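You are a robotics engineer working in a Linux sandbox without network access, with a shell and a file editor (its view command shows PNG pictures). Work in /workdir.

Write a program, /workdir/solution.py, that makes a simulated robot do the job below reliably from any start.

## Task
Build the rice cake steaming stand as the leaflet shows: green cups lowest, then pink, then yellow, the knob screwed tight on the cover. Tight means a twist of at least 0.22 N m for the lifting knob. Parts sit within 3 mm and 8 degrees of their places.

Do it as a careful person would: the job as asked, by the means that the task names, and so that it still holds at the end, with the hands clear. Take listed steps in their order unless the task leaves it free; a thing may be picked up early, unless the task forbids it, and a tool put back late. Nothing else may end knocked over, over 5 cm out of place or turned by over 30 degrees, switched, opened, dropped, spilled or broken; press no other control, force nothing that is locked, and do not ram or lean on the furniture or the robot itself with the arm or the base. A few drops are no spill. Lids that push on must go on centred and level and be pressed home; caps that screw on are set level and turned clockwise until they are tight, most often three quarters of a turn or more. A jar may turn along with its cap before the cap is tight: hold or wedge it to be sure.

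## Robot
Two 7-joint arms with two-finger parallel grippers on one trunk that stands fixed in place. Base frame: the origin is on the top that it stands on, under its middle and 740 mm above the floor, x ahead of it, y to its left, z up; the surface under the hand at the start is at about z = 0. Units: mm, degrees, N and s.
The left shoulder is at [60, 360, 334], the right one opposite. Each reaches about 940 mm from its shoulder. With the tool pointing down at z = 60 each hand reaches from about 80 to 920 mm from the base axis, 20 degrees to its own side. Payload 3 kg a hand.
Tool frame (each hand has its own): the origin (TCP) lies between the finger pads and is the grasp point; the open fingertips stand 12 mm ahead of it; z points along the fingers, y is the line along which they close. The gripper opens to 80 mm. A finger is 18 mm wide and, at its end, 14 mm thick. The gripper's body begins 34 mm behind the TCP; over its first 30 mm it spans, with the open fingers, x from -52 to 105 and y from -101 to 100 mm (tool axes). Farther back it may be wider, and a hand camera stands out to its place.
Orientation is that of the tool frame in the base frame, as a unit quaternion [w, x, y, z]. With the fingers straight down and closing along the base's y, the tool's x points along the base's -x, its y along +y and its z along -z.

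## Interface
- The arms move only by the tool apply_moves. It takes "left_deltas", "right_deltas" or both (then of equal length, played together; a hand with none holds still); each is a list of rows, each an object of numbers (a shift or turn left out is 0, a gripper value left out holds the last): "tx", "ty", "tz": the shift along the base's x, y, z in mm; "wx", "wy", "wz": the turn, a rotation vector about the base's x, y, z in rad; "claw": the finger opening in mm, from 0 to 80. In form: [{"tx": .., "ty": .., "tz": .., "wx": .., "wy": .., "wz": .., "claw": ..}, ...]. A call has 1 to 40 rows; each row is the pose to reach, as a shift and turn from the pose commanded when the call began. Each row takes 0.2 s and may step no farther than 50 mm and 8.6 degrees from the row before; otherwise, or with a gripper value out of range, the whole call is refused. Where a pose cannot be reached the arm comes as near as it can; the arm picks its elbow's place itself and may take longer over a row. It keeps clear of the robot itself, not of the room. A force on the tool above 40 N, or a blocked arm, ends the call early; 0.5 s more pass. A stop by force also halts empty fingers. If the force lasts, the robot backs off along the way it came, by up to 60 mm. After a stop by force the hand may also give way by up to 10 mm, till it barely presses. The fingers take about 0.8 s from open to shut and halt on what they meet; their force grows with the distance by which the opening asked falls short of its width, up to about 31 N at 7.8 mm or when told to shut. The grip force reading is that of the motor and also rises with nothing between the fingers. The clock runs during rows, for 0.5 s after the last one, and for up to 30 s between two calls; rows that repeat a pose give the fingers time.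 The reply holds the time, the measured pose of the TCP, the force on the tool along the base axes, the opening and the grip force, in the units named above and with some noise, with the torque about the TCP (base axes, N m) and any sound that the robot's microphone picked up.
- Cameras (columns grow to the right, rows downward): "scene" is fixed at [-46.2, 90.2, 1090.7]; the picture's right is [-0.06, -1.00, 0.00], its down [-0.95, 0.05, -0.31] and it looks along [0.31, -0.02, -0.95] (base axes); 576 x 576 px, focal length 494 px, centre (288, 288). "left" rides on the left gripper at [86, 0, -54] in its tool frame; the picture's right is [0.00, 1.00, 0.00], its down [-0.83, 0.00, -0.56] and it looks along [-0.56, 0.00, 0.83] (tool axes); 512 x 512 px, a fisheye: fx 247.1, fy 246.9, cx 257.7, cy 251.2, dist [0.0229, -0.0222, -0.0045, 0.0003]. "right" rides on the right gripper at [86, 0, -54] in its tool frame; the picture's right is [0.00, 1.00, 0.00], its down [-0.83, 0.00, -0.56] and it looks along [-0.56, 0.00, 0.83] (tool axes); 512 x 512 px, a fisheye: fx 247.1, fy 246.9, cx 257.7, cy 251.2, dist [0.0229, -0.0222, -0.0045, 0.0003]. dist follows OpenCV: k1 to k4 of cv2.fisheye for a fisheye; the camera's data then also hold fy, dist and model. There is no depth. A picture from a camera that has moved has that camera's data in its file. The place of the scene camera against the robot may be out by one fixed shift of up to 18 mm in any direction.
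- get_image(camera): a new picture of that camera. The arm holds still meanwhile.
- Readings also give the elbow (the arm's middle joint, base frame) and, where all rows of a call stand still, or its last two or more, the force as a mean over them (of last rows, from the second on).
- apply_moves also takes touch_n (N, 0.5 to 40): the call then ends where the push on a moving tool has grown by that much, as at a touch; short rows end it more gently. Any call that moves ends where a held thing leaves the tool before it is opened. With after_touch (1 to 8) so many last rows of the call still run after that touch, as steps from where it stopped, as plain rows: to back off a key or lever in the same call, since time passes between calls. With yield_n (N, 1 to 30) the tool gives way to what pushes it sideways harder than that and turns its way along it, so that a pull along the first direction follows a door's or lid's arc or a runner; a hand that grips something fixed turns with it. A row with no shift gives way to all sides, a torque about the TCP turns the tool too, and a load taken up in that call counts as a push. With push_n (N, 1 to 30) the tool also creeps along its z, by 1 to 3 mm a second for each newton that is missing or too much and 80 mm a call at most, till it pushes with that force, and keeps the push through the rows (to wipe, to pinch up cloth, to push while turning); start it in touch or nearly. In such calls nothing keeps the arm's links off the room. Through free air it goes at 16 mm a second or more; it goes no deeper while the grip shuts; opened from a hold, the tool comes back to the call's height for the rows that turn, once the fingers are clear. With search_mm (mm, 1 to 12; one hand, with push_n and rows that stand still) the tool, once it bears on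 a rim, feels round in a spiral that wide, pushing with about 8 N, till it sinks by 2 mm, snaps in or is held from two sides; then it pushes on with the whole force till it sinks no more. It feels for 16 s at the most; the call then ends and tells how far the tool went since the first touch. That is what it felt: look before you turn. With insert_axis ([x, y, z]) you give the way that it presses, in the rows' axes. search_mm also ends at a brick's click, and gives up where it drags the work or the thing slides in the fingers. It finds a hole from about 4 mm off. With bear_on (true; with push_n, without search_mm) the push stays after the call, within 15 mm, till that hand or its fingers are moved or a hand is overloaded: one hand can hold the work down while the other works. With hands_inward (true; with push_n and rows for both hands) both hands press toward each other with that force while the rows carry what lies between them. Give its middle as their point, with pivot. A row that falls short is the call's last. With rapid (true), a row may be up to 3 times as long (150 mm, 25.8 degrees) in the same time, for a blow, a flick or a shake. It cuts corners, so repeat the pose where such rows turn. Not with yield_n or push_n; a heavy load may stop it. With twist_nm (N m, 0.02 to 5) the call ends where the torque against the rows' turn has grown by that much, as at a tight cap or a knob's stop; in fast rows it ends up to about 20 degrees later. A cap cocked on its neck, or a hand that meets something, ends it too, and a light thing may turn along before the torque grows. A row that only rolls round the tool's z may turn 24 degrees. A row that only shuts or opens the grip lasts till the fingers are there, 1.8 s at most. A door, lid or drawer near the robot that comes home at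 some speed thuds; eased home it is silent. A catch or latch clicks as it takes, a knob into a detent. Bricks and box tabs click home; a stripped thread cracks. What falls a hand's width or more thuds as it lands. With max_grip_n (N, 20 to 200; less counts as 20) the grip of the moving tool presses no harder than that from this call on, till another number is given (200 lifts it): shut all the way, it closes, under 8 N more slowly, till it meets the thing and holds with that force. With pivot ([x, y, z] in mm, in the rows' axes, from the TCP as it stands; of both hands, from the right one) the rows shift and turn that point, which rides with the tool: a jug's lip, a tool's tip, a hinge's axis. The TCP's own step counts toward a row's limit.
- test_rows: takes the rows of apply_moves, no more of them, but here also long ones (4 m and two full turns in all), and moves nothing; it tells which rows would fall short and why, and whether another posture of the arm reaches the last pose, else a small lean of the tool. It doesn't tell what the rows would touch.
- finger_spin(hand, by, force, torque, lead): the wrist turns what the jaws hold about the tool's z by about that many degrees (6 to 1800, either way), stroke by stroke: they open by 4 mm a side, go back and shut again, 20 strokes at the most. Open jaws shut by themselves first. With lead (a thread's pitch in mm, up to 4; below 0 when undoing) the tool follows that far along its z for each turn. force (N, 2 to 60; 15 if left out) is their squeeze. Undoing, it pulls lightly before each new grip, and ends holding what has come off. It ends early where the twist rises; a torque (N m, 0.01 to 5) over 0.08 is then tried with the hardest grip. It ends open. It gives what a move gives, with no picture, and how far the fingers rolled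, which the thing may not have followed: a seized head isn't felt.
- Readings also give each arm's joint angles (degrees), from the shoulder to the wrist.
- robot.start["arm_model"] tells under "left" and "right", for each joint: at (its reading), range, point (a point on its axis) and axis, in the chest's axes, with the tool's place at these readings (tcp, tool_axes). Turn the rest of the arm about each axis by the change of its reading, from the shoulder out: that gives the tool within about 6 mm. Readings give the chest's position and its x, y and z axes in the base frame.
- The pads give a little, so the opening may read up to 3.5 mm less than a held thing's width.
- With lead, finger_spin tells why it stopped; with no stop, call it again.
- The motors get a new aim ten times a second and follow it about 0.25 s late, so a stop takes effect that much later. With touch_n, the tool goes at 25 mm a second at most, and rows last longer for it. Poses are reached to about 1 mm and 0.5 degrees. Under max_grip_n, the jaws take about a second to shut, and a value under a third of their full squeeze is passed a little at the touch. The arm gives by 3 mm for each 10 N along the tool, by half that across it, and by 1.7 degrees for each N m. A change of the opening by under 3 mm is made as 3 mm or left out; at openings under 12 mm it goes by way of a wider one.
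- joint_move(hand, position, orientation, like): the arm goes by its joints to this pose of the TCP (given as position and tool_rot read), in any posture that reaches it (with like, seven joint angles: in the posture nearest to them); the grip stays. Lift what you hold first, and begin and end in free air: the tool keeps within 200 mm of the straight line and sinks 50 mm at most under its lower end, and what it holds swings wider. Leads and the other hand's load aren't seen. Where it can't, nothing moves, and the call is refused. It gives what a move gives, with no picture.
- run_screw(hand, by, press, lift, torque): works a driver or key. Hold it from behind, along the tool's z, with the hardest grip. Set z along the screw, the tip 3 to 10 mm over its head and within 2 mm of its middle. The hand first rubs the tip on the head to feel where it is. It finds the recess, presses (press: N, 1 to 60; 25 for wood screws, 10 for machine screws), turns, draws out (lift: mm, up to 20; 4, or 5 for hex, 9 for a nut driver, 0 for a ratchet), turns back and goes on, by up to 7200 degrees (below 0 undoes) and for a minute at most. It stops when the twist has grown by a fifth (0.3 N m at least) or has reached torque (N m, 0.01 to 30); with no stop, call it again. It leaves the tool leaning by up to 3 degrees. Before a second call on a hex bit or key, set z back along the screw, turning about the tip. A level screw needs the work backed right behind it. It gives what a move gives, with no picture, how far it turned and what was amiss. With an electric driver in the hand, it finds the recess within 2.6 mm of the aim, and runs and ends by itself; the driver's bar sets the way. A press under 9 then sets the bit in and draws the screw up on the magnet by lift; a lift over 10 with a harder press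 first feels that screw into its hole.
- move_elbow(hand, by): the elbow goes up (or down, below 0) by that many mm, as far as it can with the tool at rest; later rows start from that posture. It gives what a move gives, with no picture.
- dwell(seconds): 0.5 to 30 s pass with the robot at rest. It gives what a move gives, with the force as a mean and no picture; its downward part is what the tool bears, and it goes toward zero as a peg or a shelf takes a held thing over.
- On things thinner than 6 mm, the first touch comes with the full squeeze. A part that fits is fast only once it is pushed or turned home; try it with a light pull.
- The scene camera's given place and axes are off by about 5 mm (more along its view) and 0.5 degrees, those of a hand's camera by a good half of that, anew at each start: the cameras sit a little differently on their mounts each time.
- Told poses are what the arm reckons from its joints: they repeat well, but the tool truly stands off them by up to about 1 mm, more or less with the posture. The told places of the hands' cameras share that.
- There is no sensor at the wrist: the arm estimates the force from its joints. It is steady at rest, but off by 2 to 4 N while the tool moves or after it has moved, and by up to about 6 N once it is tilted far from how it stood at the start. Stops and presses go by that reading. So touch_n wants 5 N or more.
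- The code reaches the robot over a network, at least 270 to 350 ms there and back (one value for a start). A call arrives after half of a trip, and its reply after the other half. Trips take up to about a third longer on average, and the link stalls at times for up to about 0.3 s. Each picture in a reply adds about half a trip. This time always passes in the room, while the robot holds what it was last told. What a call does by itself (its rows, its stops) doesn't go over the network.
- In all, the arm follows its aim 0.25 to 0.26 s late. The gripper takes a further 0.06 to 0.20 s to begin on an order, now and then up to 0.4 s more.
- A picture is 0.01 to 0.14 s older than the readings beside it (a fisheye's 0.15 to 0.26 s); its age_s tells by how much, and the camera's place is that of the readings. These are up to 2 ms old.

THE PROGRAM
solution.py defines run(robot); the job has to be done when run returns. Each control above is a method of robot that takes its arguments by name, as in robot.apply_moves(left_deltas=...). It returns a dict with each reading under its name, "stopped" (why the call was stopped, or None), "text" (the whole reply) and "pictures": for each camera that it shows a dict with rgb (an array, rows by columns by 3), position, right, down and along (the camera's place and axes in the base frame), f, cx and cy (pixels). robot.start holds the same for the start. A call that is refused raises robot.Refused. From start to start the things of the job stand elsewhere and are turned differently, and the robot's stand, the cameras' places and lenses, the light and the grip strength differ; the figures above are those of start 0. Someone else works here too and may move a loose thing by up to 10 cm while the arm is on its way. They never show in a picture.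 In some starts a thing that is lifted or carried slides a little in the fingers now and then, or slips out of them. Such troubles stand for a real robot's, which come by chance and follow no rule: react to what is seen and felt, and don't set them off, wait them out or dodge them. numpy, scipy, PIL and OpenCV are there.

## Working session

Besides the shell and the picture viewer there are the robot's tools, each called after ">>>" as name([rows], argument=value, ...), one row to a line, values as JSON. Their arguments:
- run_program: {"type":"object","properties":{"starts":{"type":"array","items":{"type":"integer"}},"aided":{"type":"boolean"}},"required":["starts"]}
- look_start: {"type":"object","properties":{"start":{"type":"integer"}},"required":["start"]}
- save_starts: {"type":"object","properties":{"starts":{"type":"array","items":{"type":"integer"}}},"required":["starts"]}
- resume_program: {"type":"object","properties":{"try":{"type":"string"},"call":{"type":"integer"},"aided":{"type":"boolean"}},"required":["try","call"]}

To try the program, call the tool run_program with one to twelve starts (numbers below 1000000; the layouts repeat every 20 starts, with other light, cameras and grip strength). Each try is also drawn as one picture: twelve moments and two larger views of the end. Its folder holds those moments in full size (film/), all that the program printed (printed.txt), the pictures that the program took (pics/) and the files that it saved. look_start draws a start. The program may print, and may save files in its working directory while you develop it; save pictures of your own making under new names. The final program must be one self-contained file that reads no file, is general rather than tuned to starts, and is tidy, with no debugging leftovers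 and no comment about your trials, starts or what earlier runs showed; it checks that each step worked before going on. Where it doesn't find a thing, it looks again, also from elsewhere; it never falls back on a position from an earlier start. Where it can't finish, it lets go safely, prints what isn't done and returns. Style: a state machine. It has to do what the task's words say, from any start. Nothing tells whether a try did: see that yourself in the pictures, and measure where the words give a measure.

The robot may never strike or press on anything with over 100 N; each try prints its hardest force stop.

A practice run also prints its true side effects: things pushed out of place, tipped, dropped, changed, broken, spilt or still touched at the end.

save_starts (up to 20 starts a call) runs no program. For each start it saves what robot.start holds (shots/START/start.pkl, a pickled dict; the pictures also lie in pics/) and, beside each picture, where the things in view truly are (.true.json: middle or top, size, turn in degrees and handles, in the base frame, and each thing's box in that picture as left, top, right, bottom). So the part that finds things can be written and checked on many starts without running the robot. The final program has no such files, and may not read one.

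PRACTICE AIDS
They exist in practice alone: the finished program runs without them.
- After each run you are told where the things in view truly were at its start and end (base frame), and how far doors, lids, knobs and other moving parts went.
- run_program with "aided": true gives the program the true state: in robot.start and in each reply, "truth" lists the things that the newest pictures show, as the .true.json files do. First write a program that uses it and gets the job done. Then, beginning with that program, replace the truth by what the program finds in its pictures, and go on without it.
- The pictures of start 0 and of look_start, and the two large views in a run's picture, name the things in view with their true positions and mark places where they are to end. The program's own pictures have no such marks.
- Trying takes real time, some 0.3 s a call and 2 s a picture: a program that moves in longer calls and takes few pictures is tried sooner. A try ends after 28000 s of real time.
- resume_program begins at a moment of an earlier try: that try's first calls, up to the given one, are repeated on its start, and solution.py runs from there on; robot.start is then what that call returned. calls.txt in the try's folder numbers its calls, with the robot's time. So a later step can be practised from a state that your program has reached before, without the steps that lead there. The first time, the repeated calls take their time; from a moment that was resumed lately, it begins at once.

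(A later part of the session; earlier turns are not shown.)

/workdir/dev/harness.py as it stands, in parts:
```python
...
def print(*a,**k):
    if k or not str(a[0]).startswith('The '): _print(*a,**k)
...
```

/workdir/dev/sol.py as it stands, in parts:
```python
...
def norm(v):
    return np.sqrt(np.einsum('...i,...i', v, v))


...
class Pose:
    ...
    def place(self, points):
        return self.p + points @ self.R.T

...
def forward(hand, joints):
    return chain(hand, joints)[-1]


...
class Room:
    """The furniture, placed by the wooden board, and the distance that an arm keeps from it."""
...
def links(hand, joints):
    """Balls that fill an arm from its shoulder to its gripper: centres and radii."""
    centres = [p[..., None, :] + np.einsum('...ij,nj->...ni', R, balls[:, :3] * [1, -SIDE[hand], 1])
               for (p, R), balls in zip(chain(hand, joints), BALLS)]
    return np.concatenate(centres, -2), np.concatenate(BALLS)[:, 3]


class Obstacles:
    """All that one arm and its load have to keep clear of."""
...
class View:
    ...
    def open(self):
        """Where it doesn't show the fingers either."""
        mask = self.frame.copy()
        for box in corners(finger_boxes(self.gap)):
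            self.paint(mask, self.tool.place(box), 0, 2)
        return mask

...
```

```bash
cd /workdir/dev; cat src/55_grasps.py src/45_find.py; cat build.py; cat lg; cat sb
```

```text
# ---------------------------------------------------------------- holds and places

HOLD_HEIGHT = {'cup': 27.5, 'tier': 36.0, 'cover': 18.0, 'knob': 21.0}     # of the TCP on a part
HOLD_WIDTH = {'cup': 43.0, 'tier': 21.6, 'cover': 21.6, 'knob': 32.2}
OPENING = {'cup': 56.0, 'tier': 44.0, 'cover': 44.0, 'knob': 48.0}
LEANS = {                       # sets of leans of the tool with their costs; it leans away from the rod
    'cup': [{22: 0, 26: 25, 30: 50}, {12: 30}, {5: 45}], 'knob': [{0: 0}],
    **dict.fromkeys(PLATES, [{0: 0}, {-10: 50}, {10: 50}])}
SLANT = {'tier': 14, 'cover': 14, 'knob': 6}     # how far askew in the fingers they may go on
RESTING_TILTS = {0: 14, 54: 14, 90: 22, 180: 30}     # each with the error from which a part settles there
CUP_DROP = 10.0                 # a cup is let go with its toe just in the seat, and centres itself
PALM = 32.0                     # how far behind the TCP the rod's tip may come


def over(tool, part):
    """The pose straight above a tool's, in which the part that it holds clears the others."""
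    return tool + max(45, HEADROOM + 6 - part.underside()) * UP


def working_hold(kind, heading, lean, rise=0):
    return Pose((HOLD_HEIGHT[kind] + rise) * UP, tool_axes(heading, lean))


def working_holds(part, leans):
    """Holds in which a part can go onto the stand, at some leans of the tool with their costs."""
    rises = (0, 3) if part.kind == 'cup' and part.underside() < 7 else (0,)
    for lean, rise, heading in itertools.product(leans, rises, range(0, 360, 10)):
        hold = working_hold(part.kind, heading, lean, rise)
        tool = part.pose @ hold
        if tool.axis[2] < -0.55 and abs(tool.R[2, 1]) < 0.25:
            yield Reach([over(tool, part), tool], leans[lean] + 10 * rise + 150 * abs(tool.R[2, 1]), hold)


def settling(load):
    """The leans of the tool at which a load can be set down, each with the tilt at which it will
    come to rest and a cost."""
    leans = np.arange(-50, 33, 2.0)
    tilts = np.degrees(np.arccos(np.clip((tool_axes(0, leans) @ load.pose.axis)[:, 2], -1, 1)))
    for goal, leeway in RESTING_TILTS.items():
        miss = np.abs(tilts - goal)
        if miss.min() < leeway and (goal == 0 or load.kind not in PLATES):
            yield leans[miss.argmin()], goal, 2 * goal + 4 * miss.min() + 0.5 * abs(leans[miss.argmin()])


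def shifting_holds(part):
    """Any holds with the fingers closing about level, to put a part down better."""
    askew = 15 < part.pose.tilt < 165
    headings = bearing(part.pose.axis) + np.array([0, 180]) if askew else range(0, 360, 20)
    leans = range(-20, 21, 10) if part.kind in PLATES else range(-50, 33, 4 if askew else 8)
    height = HOLD_HEIGHT[part.kind] if part.kind in PLATES else np.mean(SOLIDS[part.kind][1][1:])
    for heading, lean, rise in itertools.product(headings, leans, (0,) if part.kind in PLATES else (3, 9)):
        hold = part.pose.inverse() @ Pose(part.pose.place(height * UP) + rise * UP, tool_axes(heading, lean))
        costs = [cost + 400 * (tilt > max(0, part.pose.tilt - 20))
                 for _, tilt, cost in settling(replace(part, pose=hold.inverse()))]
        for roll in (0, -9, 9, -18, 18)[:5 if askew else 1] if costs else ():
            aim = level(0, 0, 0, roll) @ hold
            tool = part.pose @ aim
            yield Reach([over(tool, part), tool], min(costs) + 0.5 * abs(lean) + 6 * rise + 8 * abs(roll), aim)


def free_places(load, room, parts):
    """Places on the bench where a load can be put down and is easy to take up again."""
    spots = np.mgrid[270:490:35, -630:631:35].reshape(2, -1).T + [0, room.board[1]]
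    floors, margin = room.floor(spots), WIDTH[load.kind] + 25
    gaps = np.min([norm(spots - x.middle[:2]) - WIDTH[x.kind] for x in parts], axis=0) - WIDTH[load.kind]
    free = (room.floor(spots, margin) == room.floor(spots, -margin)) & (gaps > 20)
    costs = np.maximum(0, 90 - gaps) + 0.2 * np.abs(spots[:, 0] - 420) + 2 * (BOARD_TOP - floors)
    costs += sum(np.maximum(0, np.abs(norm(spots - shoulder[:2]) - 560) - 150) for shoulder in SHOULDER.values())
    few = [index for index in np.argsort(costs) if free[index]][:14]
    for index, (lean, _, cost), heading in itertools.product(few, settling(load), range(0, 360, 30)):
        part = replace(load, pose=Pose(np.zeros(3), tool_axes(heading, lean)) @ load.pose)
        part.pose += np.r_[spots[index] - part.middle[:2], floors[index] - part.underside()]
        tool = part.pose @ load.pose.inverse()
        yield Reach([over(tool, part), tool], cost + costs[index], part.pose)


def next_places(stack, kind):
    """Where the next part of a kind can go on the stand; of the seats, the most cramped comes first."""
    base = stack[0]
    plates = [part for part in stack if part.kind in PLATES]
    if kind == 'cup':
        seats = [level(*plates[-1].pose.place(seat + (PLATE - CUP_FOOT) * UP)) for seat in SEATS]
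        seats.sort(key=lambda seat: min(norm(seat.p - shoulder) for shoulder in SHOULDER.values()))
        return [seat for seat in seats if all(norm(part.pose.p - seat.p) > 15 for part in stack)]
    height = COLLAR + sum(HEIGHT[plate.kind] for plate in plates) + (kind == 'knob') * THREAD / 2
    return [level(*base.pose.place(height * UP), base.pose.yaw)]


def placings(load, stack):
    """Reaches that take a load to its place on the stand."""
    base, back = stack[0], load.pose.inverse()
    tip = base.pose.p[2] + HEIGHT['base']
    fingers = back.place(corners(FINGER))[..., 2].min()
    if fingers < CUP_FOOT - 5 if load.kind == 'cup' else load.pose.tilt < 180 - SLANT[load.kind]:
        return
    for rank, place in enumerate(next_places(stack, load.kind)):
        ahead = bearing(-(place @ back).R[:, 0])
        if load.kind == 'cup':
            inward = bearing(base.pose.p - place.p)
            turns = {inward + off - ahead: 1.5 * min(abs(off), 80) + 1000 * rank for off in range(-176, 180, 8)}
        else:
            turns = dict.fromkeys(range(0, 360, 90 if load.kind in PLATES else 30), 0)
        for angle, cost in turns.items():
            aim = place @ level(0, 0, 0, angle)
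            tool = aim @ back
            if load.kind == 'cup':
                path = [tool + 45 * UP, tool + CUP_DROP * UP]
            else:
                above = tool + (tip + 16 - aim.p[2]) * UP
                camera_over_rod = above + -91 * unit(tool.R[:, 0] * [1, 1, 0])
                path = [camera_over_rod, above, tool + max(0, tip - PALM - tool.p[2]) * UP]
            yield Reach(path, cost, aim)


# ---------------------------------------------------------------- finding things

CELL = 3.0


def bench_grid(y, half_length):
    xs, ys = np.meshgrid(np.arange(110, 725, CELL), np.arange(y - half_length, y + half_length, CELL))
    return np.stack([xs, ys, 0 * xs], -1)


def from_above(views, grid, images, masks):
    """Lays one image for each view on a level grid; the nearest view counts most. Gives values
    from -1 to 1, and 0 where nothing is seen."""
    total, weights = 0.0, 1e-9
    for view, image, mask in zip(views, images, masks):
        pixels = view.project(grid)
        sight = grid - view.pose.p
        weight = read(mask, pixels) * (sight[..., 2] < -0.3 * norm(sight)) * (400 / norm(sight)) ** 6
        total, weights = total + weight * (2 * read(image, pixels) - 1), weights + weight
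    return (total / weights).astype(np.float32)


def find_board(views):
    grid = bench_grid(0, 900) + BOARD_TOP * UP
    bare = [v.open * (sum(v.tint(name) for name in ('black', *COLOURS)) < 0.3) for v in views]
    wood = from_above(views, grid, [v.tint('wood') for v in views], [m.astype(np.uint8) for m in bare])
    size = tuple(int(n) for n in 2 * (BOARD_HALF // CELL) + 1)
    match = cv2.boxFilter(wood, -1, size, borderType=cv2.BORDER_CONSTANT)
    return grid.reshape(-1, 3)[match.argmax(), :2] if match.max() > 0.3 else None


def best_views(views, point, count):
    """The views that show a point best."""
    def remoteness(view):
        off_centre = norm(view.project(point) - view.centre) / 258
        return norm(point - view.pose.p) * (1 + off_centre ** 4)

    showing = [view for view in views if view.shows(point[None])[0]]
    return sorted(showing, key=remoteness)[:count]


def square_marks(half, z):
    return (about_z(90.0 * np.arange(4)) @ np.linspace([half, -0.8 * half, z], [half, 0.8 * half, z], 8).T
            ).transpose(0, 2, 1).reshape(-1, 3)


def match_marks(view, pose, bright, dark, shift):
    """Shifts and turns a pose in its own plane till some points lie on bright spots of the
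    picture, and others on dark ones. Gives the pose and the contrast between them."""
    def shade(marks, trials):
        points = pose.place((trials * [1, 1, 0])[:, None] + marks @ about_z(-trials[:, 2]))
        return np.log(read(view.smooth[..., 1], view.project(points)) + 20).mean(1)

    steps = np.mgrid[-1:1:13j, -1:1:13j, -1:1:13j].reshape(3, -1).T * [shift, shift, 45]
    for trials in (steps, steps / 4, steps / 16):
        contrast = shade(bright, trials) - shade(dark, trials)
        x, y, yaw = trials[contrast.argmax()]
        pose = pose @ level(x, y, 0, yaw)
    return pose, contrast.max()


def bore_yaw(plate, view):
    """How far the plate's square bore is turned from where it was thought to be."""
    top = HEIGHT[plate.kind]
    pose, _ = match_marks(view, plate.pose, square_marks(BORE_HALF + 0.6, top), square_marks(BORE_HALF - 0.6, top), 2)
    return (plate.pose.inverse() @ pose).yaw


def find_tip(base, view):
    """Where the base stands, as told by the dark chamfers round the rod's end and round its stud."""
    end, top = SOLIDS['base'][3][1:]
    bright = np.r_[square_marks(3.2, end), square_marks(5.6, end - 3)[::2], 1.6 * spokes(16) + top * UP]
    dark = np.r_[square_marks(4.35, end - 1.5), square_marks(4.35, end - 1.5)[::2], 2.75 * spokes(16) + (top - 0.5) * UP]
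    return match_marks(view, base.pose, bright, dark, 4)


def resting(kind, colour, R, view, point, floor):
    """A part that rests on the floor, with the given axes, where the view sees the point."""
    part = Part(kind, Pose(np.zeros(3), R), colour)
    rise = floor - part.underside()
    eye = view.pose.p
    spot = part.pose.p if kind in FLAT else part.middle
    seen_at = eye + (point - eye) * (spot[2] + rise + 3 - eye[2]) / (point[2] - eye[2])
    part.pose += np.r_[seen_at[:2] - spot[:2], rise]
    return part


def mark(part, views, others):
    """How surely the views show the part just as it is thought to lie, from 0 to 1."""
    share, count = support(part, views, others)
    if part.kind in FLAT:
        return share * min(1, count / 50)
    return np.sqrt(share * min(1, count / 25)) * resemblance(part, views, others)


def missing(part, view, others):
    """Whether the view shows plainly that the part is not there."""
    return support(part, [view], others)[1] > 50 and resemblance(part, [view], others) < 0.25


def identify(kind, colour, point, views, others, floors, sure=0.75):
    """Tries a kind of part in the ways that it can lie at a point; gives the best one and its mark."""
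    views = best_views(views, point, 3)
    if not views:
        return None, 0

    def rated(part):
        astray = min(abs(part.underside() - floor) for floor in floors)
        return part, mark(part, views, others) * np.clip(1.15 - astray / 30, 0.5, 1)

    def tried(axes, tipping, reaches):
        parts = [resting(kind, colour, R, views[0], point, floor) for R in axes for floor in floors]
        for part in parts:
            fit([part], views, others, (12, 12, 3, tipping, tipping, 20), reaches)
        return sorted(map(rated, parts), key=lambda result: -result[1])

    yaws = (0, 22, 45, 67) if kind == 'tier' else (0,)
    results = tried(about_z(np.array(yaws)), 10 if kind in PLATES else 1, (12, 8, 5, 3.5, 2.5, 1.5))
    if kind not in FLAT and results[0][1] < sure:
        axes = [about_z(way) @ about_y(tilt) for tilt in (50, 90) for way in range(0, 360, 45)]
        for part, _ in tried(axes + [about_y(180)], 10, (8, 5, 3.5))[:3]:
            fit([part], views, others, (5, 5, 3, 8, 8, 8), (3.5, 2.5, 1.5))
            results.append((part, rated(part)[1] - 0.03))
    return max(results, key=lambda result: result[1])


def levelled(part, floors):
    """Sets a part that stands nearly upright flat on the floor that is nearest to its foot."""
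    floor = min(floors, key=lambda floor: abs(part.pose.p[2] - floor))
    if part.pose.tilt < 4 and abs(part.pose.p[2] - floor) < 5:
        part.pose = level(*part.middle[:2], floor, part.pose.yaw)
    return part


def floors_at(point, room, parts, margin):
    """The heights of what a thing near a point may lie on."""
    plates = [part for part in parts if part.kind in FLAT and part.pose.tilt < 4
              and norm(part.pose.p[:2] - point[:2]) < WIDTH[part.kind] + margin + part.pose.p[2] - BOARD_TOP]
    tops = sorted(part.pose.p[2] + SOLIDS[part.kind][0][2] for part in plates)
    return {*(float(room.floor(point, side * margin)) for side in (-1, 1)), *(top for top in tops[-1:] if top > 20)}


def discover(views, room, known, wanted):
    """Finds parts that the known ones do not account for. Wanted is a list of (kind, colour)."""
    found, wanted = [], list(wanted)
    grid = bench_grid(room.board[1], 660)
    offsets = CELL * np.hypot(*np.mgrid[-32:33, -32:33])
    searches = [('steel', 18, 72, 0.45, [('tier', ''), ('cover', ''), ('base', '')])]
    searches += [(colour, 32, 24, 0.1, [('cup', colour)]) for colour in COLOURS]
    searches += [('black', 24, 15, 0.45, [('knob', '')])]
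    for tint, height, radius, least, sorts in searches:
        core, halo = offsets < radius, (offsets > radius + 5) & (offsets < radius + 14)
        kernel = (core / core.sum() - (tint not in COLOURS) * 0.7 * halo / halo.sum()).astype(np.float32)
        masks = [view.open.copy() for view in views]
        tried = np.min([norm((grid - shoulder)[..., :2]) for shoulder in SHOULDER.values()], axis=0) < 125
        for view, mask in zip(views, masks):
            for strip in np.array_split(room.leaflet.reshape(22, 30, 3), 6, axis=1):
                view.paint(mask, strip.reshape(-1, 3), 0, 8)
        explained = [part for part in known + found if tint not in COLOURS or part.colour == tint]
        for _ in range(12):
            if not any(sort in wanted for sort in sorts):
                break
            for (view, mask), part in itertools.product(zip(views, masks), explained):
                view.cover(mask, part, int(tint == 'black' and part.kind == 'cover'), 3)
            amount = from_above(views, grid + height * UP, [view.tint(tint) for view in views], masks)
            match = np.where(tried, 0, cv2.filter2D(np.where(amount == 0, 0, (amount + 1) / 2), -1, kernel))
            if match.max() < least:
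                break
            point = grid.reshape(-1, 3)[match.argmax()] + height * UP
            tried |= norm(grid[..., :2] - point[:2]) < 1.2 * radius
            floors, explained = floors_at(point, room, known, 15), []
            for sort in sorts:
                part, sureness = identify(*sort, point, views, known + found, floors)
                if sureness > (0.7 if tint == 'steel' else 0.4):
                    explained = [part]
                    if sort in wanted:
                        wanted.remove(sort)
                        found.append(levelled(part, floors))
                        part.checked = tint == 'steel' or (tint != 'black' and sureness > 0.55 and part.pose.tilt < 5)
                    break
    return found


import glob,sys
src=''.join(open(f).read() for f in sorted(glob.glob('/workdir/dev/src/*.py')))
open('/workdir/dev/sol.py','w').write(src.rstrip()+'\n')
extra=''.join(open(f).read() for f in sys.argv[2:])
if len(sys.argv)>1: open('/workdir/solution.py','w').write(src.rstrip()+'\n'+extra)
#!/bin/bash
# lg run from to
sed -E 's/np.float64\(([^)]*)\)/\1/g; s/, /,/g' /workdir/runs/$1/log.txt | sed -n "${2:-1},${3:-\$}p" | cut -c1-${W:-210}
#!/bin/bash
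# sb run pattern before [max]
./lg $1 | grep -m${4:-1} -B$3 "setback.*$2" | sed -E "s/stopped in row ([0-9]+) \(\w+ hand\): the force on the tool changed.*/STOP\1/; s/'//g; s/ T -?[0-9.]+//" | cut -c1-${W:-190}; echo
```

```bash
cd /workdir/dev; cat harness.py; ls ../runs | tail -15
```

```text
# ======== dev harness ========
import pickle as _pk, time as _time, os as _os, glob as _glob, traceback as _tb
def _desc(p): return f'{p.name} {np.round(p.pose.p,1).tolist()} t{p.pose.tilt:.1f} y{wrap(p.pose.yaw,90):.1f}'
def _log(*a,**k):
    with open('log.txt','a') as f: _print(*a,file=f,**k)
class _Robot:
    def __init__(s,r): s.r=r; s.n=0; s.start=r.start; s.Refused=r.Refused; s.job=None; s.state=''
    def __getattr__(s,k):
        f=getattr(s.r,k)
        def g(**a):
            s.n+=1
            try: rep=f(**a)
            except s.r.Refused as e:
                _log(s.n,k,'REFUSED',e,{x:np.round(v,1).tolist() if isinstance(v,list) and not isinstance(v[0],dict) else '' for x,v in a.items()}); s.n-=1; raise
            if k=='get_image':
                _log(s.n,'look',a['camera'])
                with open('looks.pkl','ab') as o: _pk.dump((s.n,s.state,a['camera'],_pk.dumps(s.job),rep.get('truth')),o)
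            elif 'clock' in rep:
                h=a.get('hand') or ('left' if 'left_deltas' in a else 'right' if 'right_deltas' in a else s.job.hand.name)
                ex=[l[:150] for l in rep['text'].split('\n') if l.strip() and not l.startswith(('clock','left_','right_','chest','left joints','right joints','truth'))]
                last={x:round(v,2) for x,v in a[h+'_deltas'][-1].items() if abs(v)>.005 or x=='claw'} if h+'_deltas' in a else (np.round(a['like']).astype(int).tolist() if 'like' in a else a)
                _log(s.n,f"{rep['clock']:.0f}s",k[:5],h[0],last,'->',list(rep[h+'_position']),np.round(rep[h+'_joint angles']).astype(int).tolist(),'g',rep[h+'_finger_gap'],'F',list(rep[h+'_wrist_force']),'T',rep[h+'_wrist_torque'][2],*ex)
            return rep
        return g
Hand.__getstate__=lambda s:{k:({x:y for x,y in v.items() if x not in('pictures','arm_model','truth')} if k=='readings' else v) for k,v in s.__dict__.items() if k!='robot'}
_mark=mark
def _wrap(name):
    f=getattr(Job,name)
    def g(self):
        r=self.hands['left'].robot; r.state=name
        _log(f'--- {name} @{r.n} step {len(self.stack)}')
        with open('states.pkl','ab') as o: _pk.dump((r.n,name,self.hands['left'].readings['clock'],_pk.dumps(self)),o)
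        t=_time.process_time()
        try: return f(self)
        except Setback as e:
            _log('!!! setback',e); raise
        finally:
            dt=_time.process_time()-t
            if dt>1.5: _log(f'    cpu {dt:.1f}')
            if name=='calibrate': _log('   ',*[f'{np.round(h.camera.mount.p,1)} {np.round(turn_of(h.camera.mount.R),2)}' for h in self.hands.values()],_desc(self.stack[0]) if self.stack else '')
            if name=='survey': _log('   ',*map(_desc,self.parts),sep=' | ')
            if name in('inspect','approach'): _log('   ',_desc(self.part))
            if name=='carry' and self.hand.load: _log('    load',_desc(self.hand.load),'rod',_desc(self.stack[0]),'top',_desc([p for p in self.stack if p.kind in FLAT][-1]))
            if name=='release': _log('   ',_desc(self.stack[-1]))
    g.__name__=name; setattr(Job,name,g)
for _n in 'clear orient calibrate survey choose inspect approach grasp carry seat thread release audit put_aside screw straddle tighten review finish recover give_up'.split():
    if hasattr(Job,_n): _wrap(_n)
def _stream(f):
    with open(f,'rb') as o:
        while True:
            try: yield _pk.load(o)
            except EOFError: return
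_print=print
def print(*a,**k):
    if k or not str(a[0]).startswith('The '): _print(*a,**k)
def _mark_logged(part,views,others):
    import sys
    m=_mark(part,views,others); c=sys._getframe(1).f_code.co_name
    if c not in('rated','sight_load','sight_stand'): _log(f'    mark[{c}] {m:.2f} {_desc(part)}')
    return m
mark=_mark_logged
def run(robot):
    import sys,types
    mod=types.ModuleType('sol'); mod.__dict__.update(globals()); sys.modules['sol']=mod
    for c in (Job,Hand,Camera,Pose,Part,Room,Reach,Plan): c.__module__='sol'
    r=_Robot(robot); t0=_time.time()
    if robot.start['clock']>0:
        src,name=open('/workdir/dev/resume.txt').read().split()[:2]
        n,_,_,blob=min((x for x in _stream(f'/workdir/runs/{src}/states.pkl') if x[1]==name),key=lambda x:abs(x[2]-robot.start['clock']))
        job=_pk.loads(blob); readings=dict(job.hands['left'].readings); readings.update(robot.start); r.n=n
        for h in job.hands.values(): h.robot=r; h.readings=readings; h.__dict__.setdefault('trail',[h.joints])
        state=getattr(job,name)
        class _R: start=dict(readings,pictures={'scene':{'position':job.room.tripod}})
        for k,v in Job(_R).__dict__.items(): job.__dict__.setdefault(k,v)
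    else:
        job=Job(r); state=job.clear
    r.job=job
    try: job.run(state)
    except Exception: _print(_tb.format_exc()[-1500:])
    _print(f'calls {r.n} clock {job.hand.readings["clock"]} real {_time.time()-t0:.0f} cpu {_time.process_time():.0f} step {len(job.stack)}')
024_start7
024_start8
024_start9
025_start4
026_start4
027_start10
027_start11
027_start12
027_start13
027_start14
027_start15
027_start16
027_start17
027_start18
027_start19
```

```bash
cd /workdir/dev; W=200 ./sb 027_start15 "fell short" 7 5 | cut -c1-200 | head -60
```

```text
154 302s joint l [8,34,51,107,3,49,47] -> [387.1,-190.3,215.2] [9,34,50,107,4,49,46] g 56.2 F [-0.3,-2.3,0.8]
155 304s joint l [44,67,42,68,11,68,70] -> [186.7,-358.2,107.8] [43,68,43,68,10,67,71] g 56.2 F [0.1,-1.3,0.6]
156 look left
    mark[approach] 0.86 green cup [203.6,-356.6,9.5] t54.1 y6.6
    green cup [203.6,-356.6,9.5] t54.1 y6.6
--- grasp @156 step 5
157 309s apply l {tx: 0.06,ty: -0.83,tz: -76.97,wy: -0.01,wz: 0.02} -> [187.6,-359.3,46.2] [45,74,41,64,9,65,68] g 56.2 F [-1.2,-0.1,0.6] left hand out of reach,approached as far as th
!!! setback the left hand fell short
--
180 361s apply l {claw: 56.0} -> [247.2,-306.7,135.1] [34,47,44,98,-23,42,-55] g 56.2 F [-1.3,-1.2,0.0]
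181 363s joint l [30,64,56,94,-35,33,-78] -> [187.2,-356.8,107.6] [30,64,55,94,-34,33,-79] g 56.2 F [0.3,0.1,0.3]
182 look left
    mark[approach] 0.80 green cup [203.1,-357.5,9.7] t54.0 y6.6
    green cup [203.1,-357.5,9.7] t54.0 y6.6
--- grasp @182 step 5
183 365s apply l {tx: -1.51,ty: -0.77,tz: -76.88,wz: 0.02} -> [186.4,-356.7,97.1] [31,65,55,94,-34,32,-79] g 56.2 F [-0.9,-0.7,0.0] left hand out of reach,approached as far as the arm c
!!! setback the left hand fell short
--
215 449s apply r {tx: -134.47,ty: -33.59,tz: -50.33,wx: -0.01,wy: 0.12,wz: 0.17} -> [186.6,-358.7,107.6] [-103,48,86,167,-44,85,37] g 55.6 F [-0.1,0.6,1.3]
216 look right
    mark[approach] 0.88 green cup [203.5,-357.7,9.7] t53.7 y6.0
    cpu 6.2
    green cup [203.5,-357.7,9.7] t53.7 y6.0
--- grasp @216 step 5
217 453s apply r {tx: 0.03,ty: -1.18,tz: -76.44,wx: 0.01,wy: -0.01,wz: 0.01} -> [186.4,-359.3,46.6] [-79,35,63,166,-44,66,31] g 55.6 F [0.4,0.7,1.2] right hand out of reach,approach
!!! setback the right hand fell short
--
239 501s apply r {claw: 56.0} -> [288.9,-688.0,359.0] [1,-42,-47,140,-31,74,26] g 55.6 F [1.4,0.7,0.3]
240 504s joint r [-1,-6,4,171,-1,65,-1] -> [186.0,-358.7,107.7] [1,-6,2,171,-2,65,-1] g 55.6 F [0.1,1.0,1.6]
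241 look right
    mark[approach] 0.83 green cup [203.4,-357.5,9.9] t53.4 y4.4
    green cup [203.4,-357.5,9.9] t53.4 y4.4
--- grasp @241 step 5
242 508s apply r {tx: 0.59,ty: -1.11,tz: -76.3,wx: 0.01,wy: -0.01,wz: 0.04} -> [186.8,-360.5,47.1] [0,10,2,169,-4,51,0] g 55.6 F [0.0,0.7,0.9] right hand out of reach,approached as 
!!! setback the right hand fell short
--
264 558s joint l [38,50,42,84,-6,56,25] -> [248.8,-334.2,166.9] [38,51,42,84,-6,56,25] g 56.2 F [-1.6,-1.2,1.1]
265 560s joint l [41,69,46,68,6,67,72] -> [187.2,-358.3,107.6] [41,69,46,68,6,67,72] g 56.2 F [-1.9,-1.5,1.4]
266 look left
    mark[approach] 0.87 green cup [203.8,-356.8,9.3] t53.9 y6.1
    green cup [203.8,-356.8,9.3] t53.9 y6.1
--- grasp @266 step 5
267 564s apply l {tx: -0.34,ty: -0.72,tz: -76.94,wy: -0.01} -> [187.1,-358.8,46.3] [44,75,44,64,5,65,70] g 56.2 F [-2.2,-0.6,2.4] left hand out of reach,approached as far as the arm can
!!! setback the left hand fell short
```

```bash
cd /workdir/dev; W=200 ./sb 027_start11 "rod" 12 1 | cut -c1-220; W=200 ./sb 027_start11 "fell short" 5 1 | cut -c1-220
```

```text
158 287s apply l {tx: -0.05,ty: 0.16,tz: -59.9} -> [446.1,428.3,50.3] [6,14,-13,156,17,10,-10] g 44.3 F [-1.4,-0.4,-0.4]
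159 289s apply l {claw: 0.0} -> [445.9,428.3,50.0] [6,14,-12,156,17,10,-10] g 21.7 F [-1.0,-0.9,-0.9]
160 290s apply l {tx: 0.28,ty: -0.16,tz: 60.0,wy: 0.01} -> [445.9,428.1,110.1] [13,2,-22,158,2,21,1] g 21.7 F [-2.1,-1.2,-3.1]
--- carry @160 step 6
161 292s joint l [45,-9,-2,142,-1,47,42] -> [395.8,47.7,250.0] [43,-9,0,142,0,46,42] g 21.7 F [-0.6,-0.1,-3.3]
162 look left
    load tier [0.2,1.1,36.8] t179.8 y31.6 rod base [304.9,50.4,14.0] t0.0 y-1.1 top tier [305.2,50.1,36.2] t0.1 y-2.1
--- thread @162 step 6
163 294s apply l {tx: -90.84,ty: 1.64,tz: 0.25,wz: 0.01} -> [304.8,50.1,249.3] [46,-20,6,153,2,47,49] g 21.7 F [-0.7,-0.9,-2.4]
164 295s apply l {tx: 0.16,ty: -0.76,tz: -11.05,wx: -0.01,wz: 0.01} -> [305.6,49.2,239.3] [46,-19,6,154,3,45,49] g 21.7 F [-1.6,0.7,-2.4]
165 297s apply l {tx: -0.64,ty: 0.14,tz: -11.05} -> [304.6,49.1,227.9] [46,-17,6,154,3,43,49] g 21.7 F [-1.8,0.0,-2.4]
166 299s apply l {tx: 0.36,ty: 0.24,tz: -13.65} -> [304.5,49.7,222.1] [46,-17,6,155,2,42,49] g 21.7 F [-2.4,-1.6,-4.3] STOP5
!!! setback the tier did not go over the rod

375 look left
    mark[approach] 0.82 yellow cup [198.5,-365.7,-0.0] t0.0 y-0.1
    yellow cup [198.5,-365.7,-0.0] t0.0 y-0.1
--- grasp @375 step 15
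376 684s apply l {tx: -1.32,ty: 0.71,tz: -74.23} -> [200.0,-365.3,71.8] [32,72,57,86,-44,41,-49] g 55.9 F [0.0,-0.3,1.0] left hand out of reach,approached as far as the arm can: row 5 (r
!!! setback the left hand fell short
```

```bash
cd /workdir/dev; grep -h "out of reach" ../runs/027_start15/log.txt ../runs/027_start11/log.txt | sed -E 's/np.float64\(([^)]*)\)/\1/g' | cut -c1-420 | head -8; W=220 ./lg 027_start15 | awk '/^267 /,/^330 /' | grep -v "joint\|look" | head -40
```

```text
157 309s apply l {'tx': 0.06, 'ty': -0.83, 'tz': -76.97, 'wy': -0.01, 'wz': 0.02} -> [187.6, -359.3, 46.2] [45, 74, 41, 64, 9, 65, 68] g 56.2 F [-1.2, -0.1, 0.6] T 0.6 left hand out of reach, approached as far as the arm can: row 9 (row 9: the arm would meet the robot's body; short by 8.0 mm and 0.0 degrees)
183 365s apply l {'tx': -1.51, 'ty': -0.77, 'tz': -76.88, 'wz': 0.02} -> [186.4, -356.7, 97.1] [31, 65, 55, 94, -34, 32, -79] g 56.2 F [-0.9, -0.7, 0.0] T 0.28 left hand out of reach, approached as far as the arm can: row 2 (row 2: the arm would meet the robot's body; short by 5.0 mm and 0.0 degrees)
217 453s apply r {'tx': 0.03, 'ty': -1.18, 'tz': -76.44, 'wx': 0.01, 'wy': -0.01, 'wz': 0.01} -> [186.4, -359.3, 46.6] [-79, 35, 63, 166, -44, 66, 31] g 55.6 F [0.4, 0.7, 1.2] T 0.05 right hand out of reach, approached as far as the arm can: row 9 (row 9: the arm would meet the robot's body; short by 7.0 mm and 0.0 degrees)
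242 508s apply r {'tx': 0.59, 'ty': -1.11, 'tz': -76.3, 'wx': 0.01, 'wy': -0.01, 'wz': 0.04} -> [186.8, -360.5, 47.1] [0, 10, 2, 169, -4, 51, 0] g 55.6 F [0.0, 0.7, 0.9] T 0.16 right hand out of reach, approached as far as the arm can: row 9 (row 9: the arm would meet the robot's body; short by 8.0 mm and 0.0 degrees)
267 564s apply l {'tx': -0.34, 'ty': -0.72, 'tz': -76.94, 'wy': -0.01} -> [187.1, -358.8, 46.3] [44, 75, 44, 64, 5, 65, 70] g 56.2 F [-2.2, -0.6, 2.4] T 0.65 left hand out of reach, approached as far as the arm can: row 9 (row 9: the arm would meet the robot's body; short by 8.0 mm and 0.0 degrees)
376 684s apply l {'tx': -1.32, 'ty': 0.71, 'tz': -74.23} -> [200.0, -365.3, 71.8] [32, 72, 57, 86, -44, 41, -49] g 55.9 F [0.0, -0.3, 1.0] T -0.02 left hand out of reach, approached as far as the arm can: row 5 (row 5: the arm would meet the robot's body; short by 7.0 mm and 0.0 degrees)
267 564s apply l {'tx': -0.34,'ty': -0.72,'tz': -76.94,'wy': -0.01} -> [187.1,-358.8,46.3] [44,75,44,64,5,65,70] g 56.2 F [-2.2,-0.6,2.4] T 0.65 left hand out of reach,approached as far as the arm can: row 9 (row 9: the 
!!! setback the left hand fell short
--- recover @267 step 5
268 566s apply l {'tz': 42.35} -> [187.5,-359.1,88.8] [42,70,45,68,6,66,71] g 56.2 F [-1.8,-1.6,0.5] T 0.16
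--- survey @268 step 5
    mark[find_placed] 0.90 green cup [271.7,85.0,27.2] t0.7 y-0.0
    mark[find_placed] 0.83 green cup [339.5,84.5,27.4] t1.0 y-0.0
    mark[find_placed] 0.91 green cup [270.3,18.1,26.5] t0.4 y0.0
    mark[find_placed] 0.00 green cup [337.6,15.9,25.7] t0.4 y-0.0
    cpu 5.3
    | base [305.1,50.6,14.0] t0.0 y-1.2 | tier [304.7,50.8,36.1] t0.2 y-1.3 | green cup [271.7,85.0,27.0] t0.0 y-0.0 | green cup [339.5,84.5,27.0] t0.0 y-0.0 | green cup [270.3,18.1,27.2] t0.0 y0.0 | cover [555.2,153.0,8
--- choose @283 step 5
--- inspect @283 step 5
    cpu 1.5
    green cup [203.5,-357.1,9.1] t54.4 y6.2
--- choose @290 step 5
--- approach @290 step 5
294 626s apply r {'claw': 56.0} -> [289.6,-687.4,359.2] [1,-42,-47,140,-31,74,26] g 55.6 F [1.1,2.0,0.5] T -0.01
    mark[approach] 0.87 green cup [203.5,-357.6,9.4] t53.8 y6.0
    green cup [203.5,-357.6,9.4] t53.8 y6.0
--- grasp @296 step 5
297 633s apply r {'tx': 0.6,'ty': -0.84,'tz': -77.28,'wy': 0.01} -> [186.8,-362.1,30.3] [69,-80,-118,158,-67,99,40] g 55.6 F [-0.8,1.7,1.6] T 0.2
298 635s apply r {'claw': 0.0} -> [186.8,-362.2,30.4] [69,-80,-118,158,-67,99,40] g 41.8 F [-0.9,1.7,1.8] T 0.2
299 636s apply r {'tx': -0.11,'ty': 0.38,'tz': 77.14,'wy': -0.01} -> [187.3,-362.9,107.4] [63,-79,-103,163,-54,104,41] g 41.8 F [-0.4,1.4,-0.3] T 0.04
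--- carry @299 step 5
    load green cup [-27.2,0.0,0.4] t75.6 y16.1 rod base [305.1,50.6,14.0] t0.0 y-1.2 top tier [304.7,50.8,36.1] t0.2 y-1.3
--- put_aside @299 step 5
304 647s apply r {'tz': -60.29} -> [447.4,-204.3,46.9] [78,30,-39,142,-55,38,-28] g 41.8 F [2.5,-1.9,3.2] T -0.08
305 648s apply r {'claw': 56.0} -> [447.3,-204.3,47.0] [78,30,-39,142,-55,38,-28] g 55.7 F [2.4,-1.8,3.5] T -0.07
306 650s apply r {'tx': 0.19,'tz': 60.73} -> [447.6,-204.8,108.0] [80,17,-42,146,-57,47,-33] g 55.7 F [2.6,-3.1,1.5] T -0.24
--- survey @306 step 5
    mark[find_placed] 0.91 green cup [272.5,85.6,25.4] t0.5 y-0.0
    mark[find_placed] 0.94 green cup [339.8,85.1,25.8] t0.7 y-0.0
    mark[find_placed] 0.93 green cup [271.0,18.7,25.7] t0.6 y-0.0
    mark[find_placed] 0.00 green cup [338.7,16.8,25.6] t0.2 y0.0
    cpu 4.9
    | base [305.9,51.1,14.0] t0.0 y-1.2 | tier [305.5,51.4,34.8] t0.3 y-1.2 | green cup [272.5,85.6,25.7] t0.0 y-0.0 | green cup [339.8,85.1,25.7] t0.0 y-0.0 | green cup [271.0,18.7,26.0] t0.0 y-0.0 | cover [555.3,153.1,
--- choose @319 step 5
--- approach @319 step 5
320 679s apply l {'claw': 56.0} -> [319.8,33.6,171.9] [55,6,-3,134,0,65,0] g 56.2 F [-0.2,-1.4,-0.2] T 0.04
```

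```bash
cd /workdir/dev; cat src/20_arm.py src/30_room.py
```

```text
# ---------------------------------------------------------------- the arms

SIDE = {'left': 1, 'right': -1}
SHOULDER = {hand: np.array([60.0, 360.0 * side, 334.0]) for hand, side in SIDE.items()}
MIRROR = {'left': np.array([-1, 1, -1, 1, -1, 1, -1.0]), 'right': np.ones(7)}
LIMITS = np.array([[-164, 164], [-99, 99], [-164, 164], [6, 174], [-164, 164], [-33, 179],
                   [-209, 119.0]])
CAMERA_AT = np.array([86, 0, -54.0])            # in the tool's axes
CAMERA_LOOKS = unit(np.array([-0.56, 0, 0.83]))
BODY = np.array([                               # boxes in the tool's axes: two opposite corners
    [[-19, -102, -62], [19, 102, -34]], [[-31, -103, -126], [31, 103, -62]],
    [[-53, -22, -86], [-25, 22, -43]], [[76, -14, -78], [104, 14, -46]],
    [[25, -10, -102], [85, 10, -64]]], float)
FINGER = np.array([[[-9, 0, -4], [9, 16, 12]], [[-10, 0, -16], [10, 21, -4]],
                   [[-10.5, 0, -34], [10.5, 26.5, -16]]], float)
BALLS = [np.array(balls, float) for balls in (   # that fill the right arm, link by link: x, y, z, radius
    [[0, 72, 0, 58], [0, -72, 0, 58]],
    [[-82, 0, -200, 64], [-82, 0, -110, 64], [-50, 0, -40, 62], [0, 55, 0, 60], [0, -55, 0, 60]],
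    [[0, 0, -295, 64], [0, 0, -220, 62], [0, 45, -170, 50], [0, 80, -110, 42], [0, 82, -55, 45],
     [0, 80, 0, 52], [0, 0, 0, 60]],
    [[0, 0, -245, 55], [0, 0, -207, 58], [0, 0, -150, 52]])]
CORNERS = np.array(list(itertools.product((0, 1), repeat=3)))


def tool_axes(heading, lean=0.0):
    """Fingers down, then leant forward along the heading, which lowers the camera."""
    return about_z(heading) @ about_y(-lean) @ np.diag([-1.0, 1, -1])


def finger_boxes(gap):
    one = FINGER + [0, gap / 2, 0]
    return np.concatenate([one, np.sort(one * [1, -1, 1], axis=1)])


def corners(boxes):
    return boxes[:, CORNERS, [0, 1, 2]]


def chain(hand, joints):
    """Positions and axes of the shoulder, elbow, wrist and tool, for rows of joint angles."""
    q = np.moveaxis(np.asarray(joints, float) * MIRROR[hand], -1, 0)
    turret = about_z(q[0])
    upper = turret @ about_y(q[1]) @ about_z(q[2])
    elbow = SHOULDER[hand] + upper @ [82.5, 0, 316]
    wrist = elbow + upper @ about_y(q[3]) @ [-82.5, 0, 384]
    lower = upper @ about_y(q[3]) @ about_z(q[4])
    flange = lower @ about_y(q[5])
    return (SHOULDER[hand], turret), (elbow, upper), (wrist, lower), (wrist + flange @ [-88, 0, 207], flange @ about_z(q[6]))


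def forward(hand, joints):
    return chain(hand, joints)[-1]


def inverse(hand, pose):
    """All postures that reach a pose, over a grid of angles of the last joint."""
    q7 = np.arange(LIMITS[6, 0] + 1, LIMITS[6, 1], 1.0) * MIRROR[hand][6]
    R6 = pose.R @ about_z(-q7)
    reach = np.einsum('nji,nj->ni', R6, SHOULDER[hand] - pose.p + R6 @ [-88, 0, 207])
    upper, lower = np.hypot(82.5, 316), np.hypot(82.5, 384)
    with np.errstate(invalid='ignore'):
        q4 = np.degrees(np.arccos((norm(reach) ** 2 - upper ** 2 - lower ** 2) / (2 * upper * lower))
                        + np.arctan2(82.5, 316) + np.arctan2(82.5, 384))
        back = about_y(-q4) @ [-82.5, 0, -316] + [82.5, 0, -384]
        spread = np.arccos(back[:, 2] / np.hypot(reach[:, 0], reach[:, 2]))
    found = []
    for wrist_way, shoulder_way in itertools.product((1, -1), repeat=2):
        q6 = np.degrees(np.arctan2(-reach[:, 0], reach[:, 2]) + wrist_way * spread)
        q5 = bearing(back.T) - bearing(np.einsum('nij,nj->in', about_y(q6), reach))
        R3 = R6 @ about_y(-q6) @ about_z(-q5) @ about_y(-q4)
        q1 = bearing(shoulder_way * R3[:, :, 2].T)
        q2 = shoulder_way * np.degrees(np.arccos(np.clip(R3[:, 2, 2], -1, 1)))
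        q3 = bearing(shoulder_way * (R3[:, 2] * [-1, 1, 1]).T)
        found.append(np.c_[wrap(np.c_[q1, q2, q3, q4, q5, q6]), q7] * MIRROR[hand])
    found = np.concatenate(found)
    return found[slack(found) > 0]


def slack(joints):
    """How far the nearest joint is from its limit."""
    return np.minimum(joints - LIMITS[:, 0], LIMITS[:, 1] - joints).min(-1)


# ---------------------------------------------------------------- the room

SELF_ROOM = 33                  # that the robot keeps between its own links


class Room:
    """The furniture, placed by the wooden board, and the distance that an arm keeps from it."""

    def __init__(self, board, tripod, doubt=0.0):
        self.board, self.tripod, self.doubt = np.asarray(board, float), tripod, doubt
        x, y = self.board
        slope = np.linspace([x + 172, 0, 0], [x + 322, 0, 262], 22)
        self.leaflet = (slope[:, None] + np.linspace([0, y - 492, 0], [0, y - 64, 0], 30)).reshape(-1, 3)
        self.posts = [(x + 245, y + side * (760 - doubt), 90, 520) for side in (1, -1)]     # x, y, radius, top
        self.posts += [(0, 0, 55, 2000), (55, 0, 40, 120), (*tripod[:2], 60, 2000)]
        self.walls = x + 360, y - 865 + doubt, y + 865 - doubt

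    def floor(self, points, margin=0.0):
        on_board = (np.abs(points[..., :2] - self.board) < BOARD_HALF + margin).all(-1)
        return BOARD_TOP * on_board

    def free_of_walls(self, points):
        """The distance of points from the walls and from the things that stand like posts."""
        x, y, z = np.moveaxis(points, -1, 0)
        gaps = [np.maximum(self.walls[0] - x, z - 300), y - self.walls[1], self.walls[2] - y]
        gaps += [np.maximum(np.hypot(x - px, y - py) - radius, z - top) for px, py, radius, top in self.posts]
        return np.min(gaps, axis=0)


def box_distance(points, boxes):
    points = np.ascontiguousarray(points.T)
    beyond = np.maximum(boxes[:, 0, :, None] - points, points - boxes[:, 1, :, None])
    return (np.sqrt((np.maximum(beyond, 0) ** 2).sum(1)) + np.minimum(beyond.max(1), 0)).min(initial=1e3)


def cylinder_distance(points, radius, low, high):
    aside, beyond = norm(points[:, :2]) - radius, np.maximum(low - points[:, 2], points[:, 2] - high)
    return (np.hypot(np.maximum(aside, 0), np.maximum(beyond, 0))
            + np.minimum(np.maximum(aside, beyond), 0)).min(initial=1e3)


def links(hand, joints):
    """Balls that fill an arm from its shoulder to its gripper: centres and radii."""
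    centres = [p[..., None, :] + np.einsum('...ij,nj->...ni', R, balls[:, :3] * [1, -SIDE[hand], 1])
               for (p, R), balls in zip(chain(hand, joints), BALLS)]
    return np.concatenate(centres, -2), np.concatenate(BALLS)[:, 3]


class Obstacles:
    """All that one arm and its load have to keep clear of."""

    def __init__(self, room, parts, other_hand, other_joints, gap, load=None):
        self.room, self.load = room, load
        self.boxes = np.concatenate([BODY, finger_boxes(gap)])
        self.points = np.concatenate([room.leaflet] + [x.pose.place(x.skin(7)) for x in parts])
        self.tall = self.points[self.points[:, 2] > 60][::4]
        self.hull = corners(self.boxes).reshape(-1, 3)
        self.load_hull = load.pose.place(load.skin(15)) if load else np.zeros((0, 3))
        columns = [(s[0], s[1], z) for s in SHOULDER.values() for z in np.arange(0, 340, 20)]
        self.columns = np.array(columns), np.interp(np.array(columns)[:, 2], (100, 170, 260, 320), (84, 92, 92, 110))
        centres, radii = links(other_hand, other_joints)
        gripper = np.array([[0, -65, -60], [0, 65, -60], [0, 0, -30], [60, 0, -70]])
        gripper = Pose(*forward(other_hand, other_joints)).place(gripper)
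        self.other = np.r_[centres, gripper], np.r_[radii, [62.0] * 4] + SELF_ROOM

    def for_tool(self, tool, load_too=True):
        """The clearance of the gripper and of what it holds from things, the bench aside."""
        near = tool.local(self.points[norm(self.points - tool.p) < 240])
        gap = min(box_distance(near, self.boxes), cylinder_distance(near, 52, -260, -100))
        hull = self.hull
        if self.load and load_too:
            local = self.load.pose.local(near)
            gap = min(gap, *(cylinder_distance(local, *solid) for solid in SOLIDS[self.load.kind]))
            hull = np.r_[hull, self.load_hull]
        hull = tool.place(hull)
        for centres, radii in (self.columns, self.other):
            gap = min(gap, (cdist(hull, centres) - radii).min())
        return min(gap, self.room.free_of_walls(hull).min())

    def over_bench(self, tool):
        """The gripper's height over the table or the board."""
        hull = tool.place(self.hull)
        return (hull[:, 2] - self.room.floor(hull, 6)).min()

    def lowest(self, tool):
        return tool.place(np.r_[self.hull, self.load_hull])[:, 2].min()

    def for_arm(self, hand, joints):
        """The clearance of the arm's links, for rows of joint angles."""
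        centres, radii = links(hand, joints)
        centres, radii = centres[..., 2:, :], radii[2:]
        gaps = np.minimum(self.room.free_of_walls(centres), centres[..., 2] - 30)
        gaps = np.minimum(gaps, norm(centres[..., None, :] - self.tall).min(-1)) - 14
        gaps = np.minimum(gaps, (norm(centres[..., None, :] - self.other[0]) - self.other[1]).min(-1))
        own = (norm(centres[..., -5:, None, :] - self.columns[0]) - self.columns[1]).min(-1) - SELF_ROOM
        return np.minimum((gaps - radii).min(-1), (own - radii[-5:]).min(-1))
```

```bash
cd /workdir/dev; python3 build.py; cat > /tmp/t_body.py <<'E'
import re,glob,sys
sys.path.insert(0,'/workdir/dev')
from sol import *
rows=[]
for f in sorted(glob.glob('/workdir/runs/0[12]*/log.txt')):
    for l in open(f):
        if "robot's body" in l and '->' in l:
            l=re.sub(r'np.float64\(([^)]*)\)',r'\1',l)
            m=re.search(r' ([lr]) .*-> (\[[^\]]*\]) (\[[^\]]*\]) g ([0-9.]+)',l)
            h='left' if m[1]=='l' else 'right'; p=eval(m[2]); q=np.array(eval(m[3]),float); g=float(m[4])
            tool=Pose(*forward(h,q)); tool=Pose(np.array(p),tool.R)
            room=Room((374,50),np.array([-46,90,1090]))
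            o=Obstacles(room,[],'left' if h=='right' else 'right',np.array([70,0,0,130,0,60,0.]),g)
            hull=tool.place(o.hull); c,r=o.columns
            D=cdist(hull,c)-r; i,j=np.unravel_index(D.argmin(),D.shape)
            cen,rad=links(h,q); own=(norm(cen[-5:,None,:]-c)-r).min(-1)-rad[-5:]
            print(f.split('/')[-2],l.split()[0],h,p,'axis',np.round(tool.axis,2),'x',np.round(tool.R[:,0],2),'gap %.0f'%D.min(),'at',np.round(o.hull[i]),'z',round(hull[i,2]),'arm',np.round(own).tolist())
E
python3 /tmp/t_body.py | cut -c1-250
```

```text
013_start15 166 left [186.8, -359.2, 90.0] axis [-0.44 -0.07 -0.89] x [ 0.88  0.13 -0.45] gap 7 at [-53. -22. -43.] z 152 arm [34.0, 89.0, 75.0, 60.0, 53.0]
013_start15 219 left [186.1, -359.9, 85.2] axis [-0.51 -0.06 -0.86] x [ 0.85  0.12 -0.51] gap 11 at [-53. -22. -43.] z 150 arm [28.0, 85.0, 80.0, 63.0, 51.0]
027_start11 376 left [200.0, -365.3, 71.8] axis [-0.34 -0.27 -0.9 ] x [ 0.69  0.57 -0.44] gap 15 at [ -31. -103.  -62.] z 142 arm [42.0, 93.0, 66.0, 55.0, 46.0]
027_start15 157 left [187.6, -359.3, 46.2] axis [-0.76 -0.11 -0.64] x [-0.64 -0.09  0.77] gap 4 at [104.  14. -46.] z 155 arm [68.0, 123.0, 171.0, 139.0, 103.0]
027_start15 183 left [186.4, -356.7, 97.1] axis [-0.39 -0.35 -0.85] x [ 0.88  0.15 -0.46] gap 5 at [-53. -22. -43.] z 152 arm [39.0, 86.0, 65.0, 48.0, 40.0]
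027_start15 217 right [186.4, -359.3, 46.6] axis [-0.76 -0.09 -0.64] x [-0.63 -0.09  0.77] gap 4 at [104.  14. -46.] z 156 arm [50.0, 83.0, 163.0, 130.0, 94.0]
027_start15 242 right [186.8, -360.5, 47.1] axis [-0.76 -0.08 -0.64] x [-0.64 -0.07  0.77] gap 4 at [104.  14. -46.] z 156 arm [83.0, 66.0, 164.0, 132.0, 96.0]
027_start15 267 left [187.1, -358.8, 46.3] axis [-0.76 -0.1  -0.65] x [-0.64 -0.09  0.76] gap 3 at [104.  14. -46.] z 155 arm [62.0, 118.0, 164.0, 132.0, 97.0]
```

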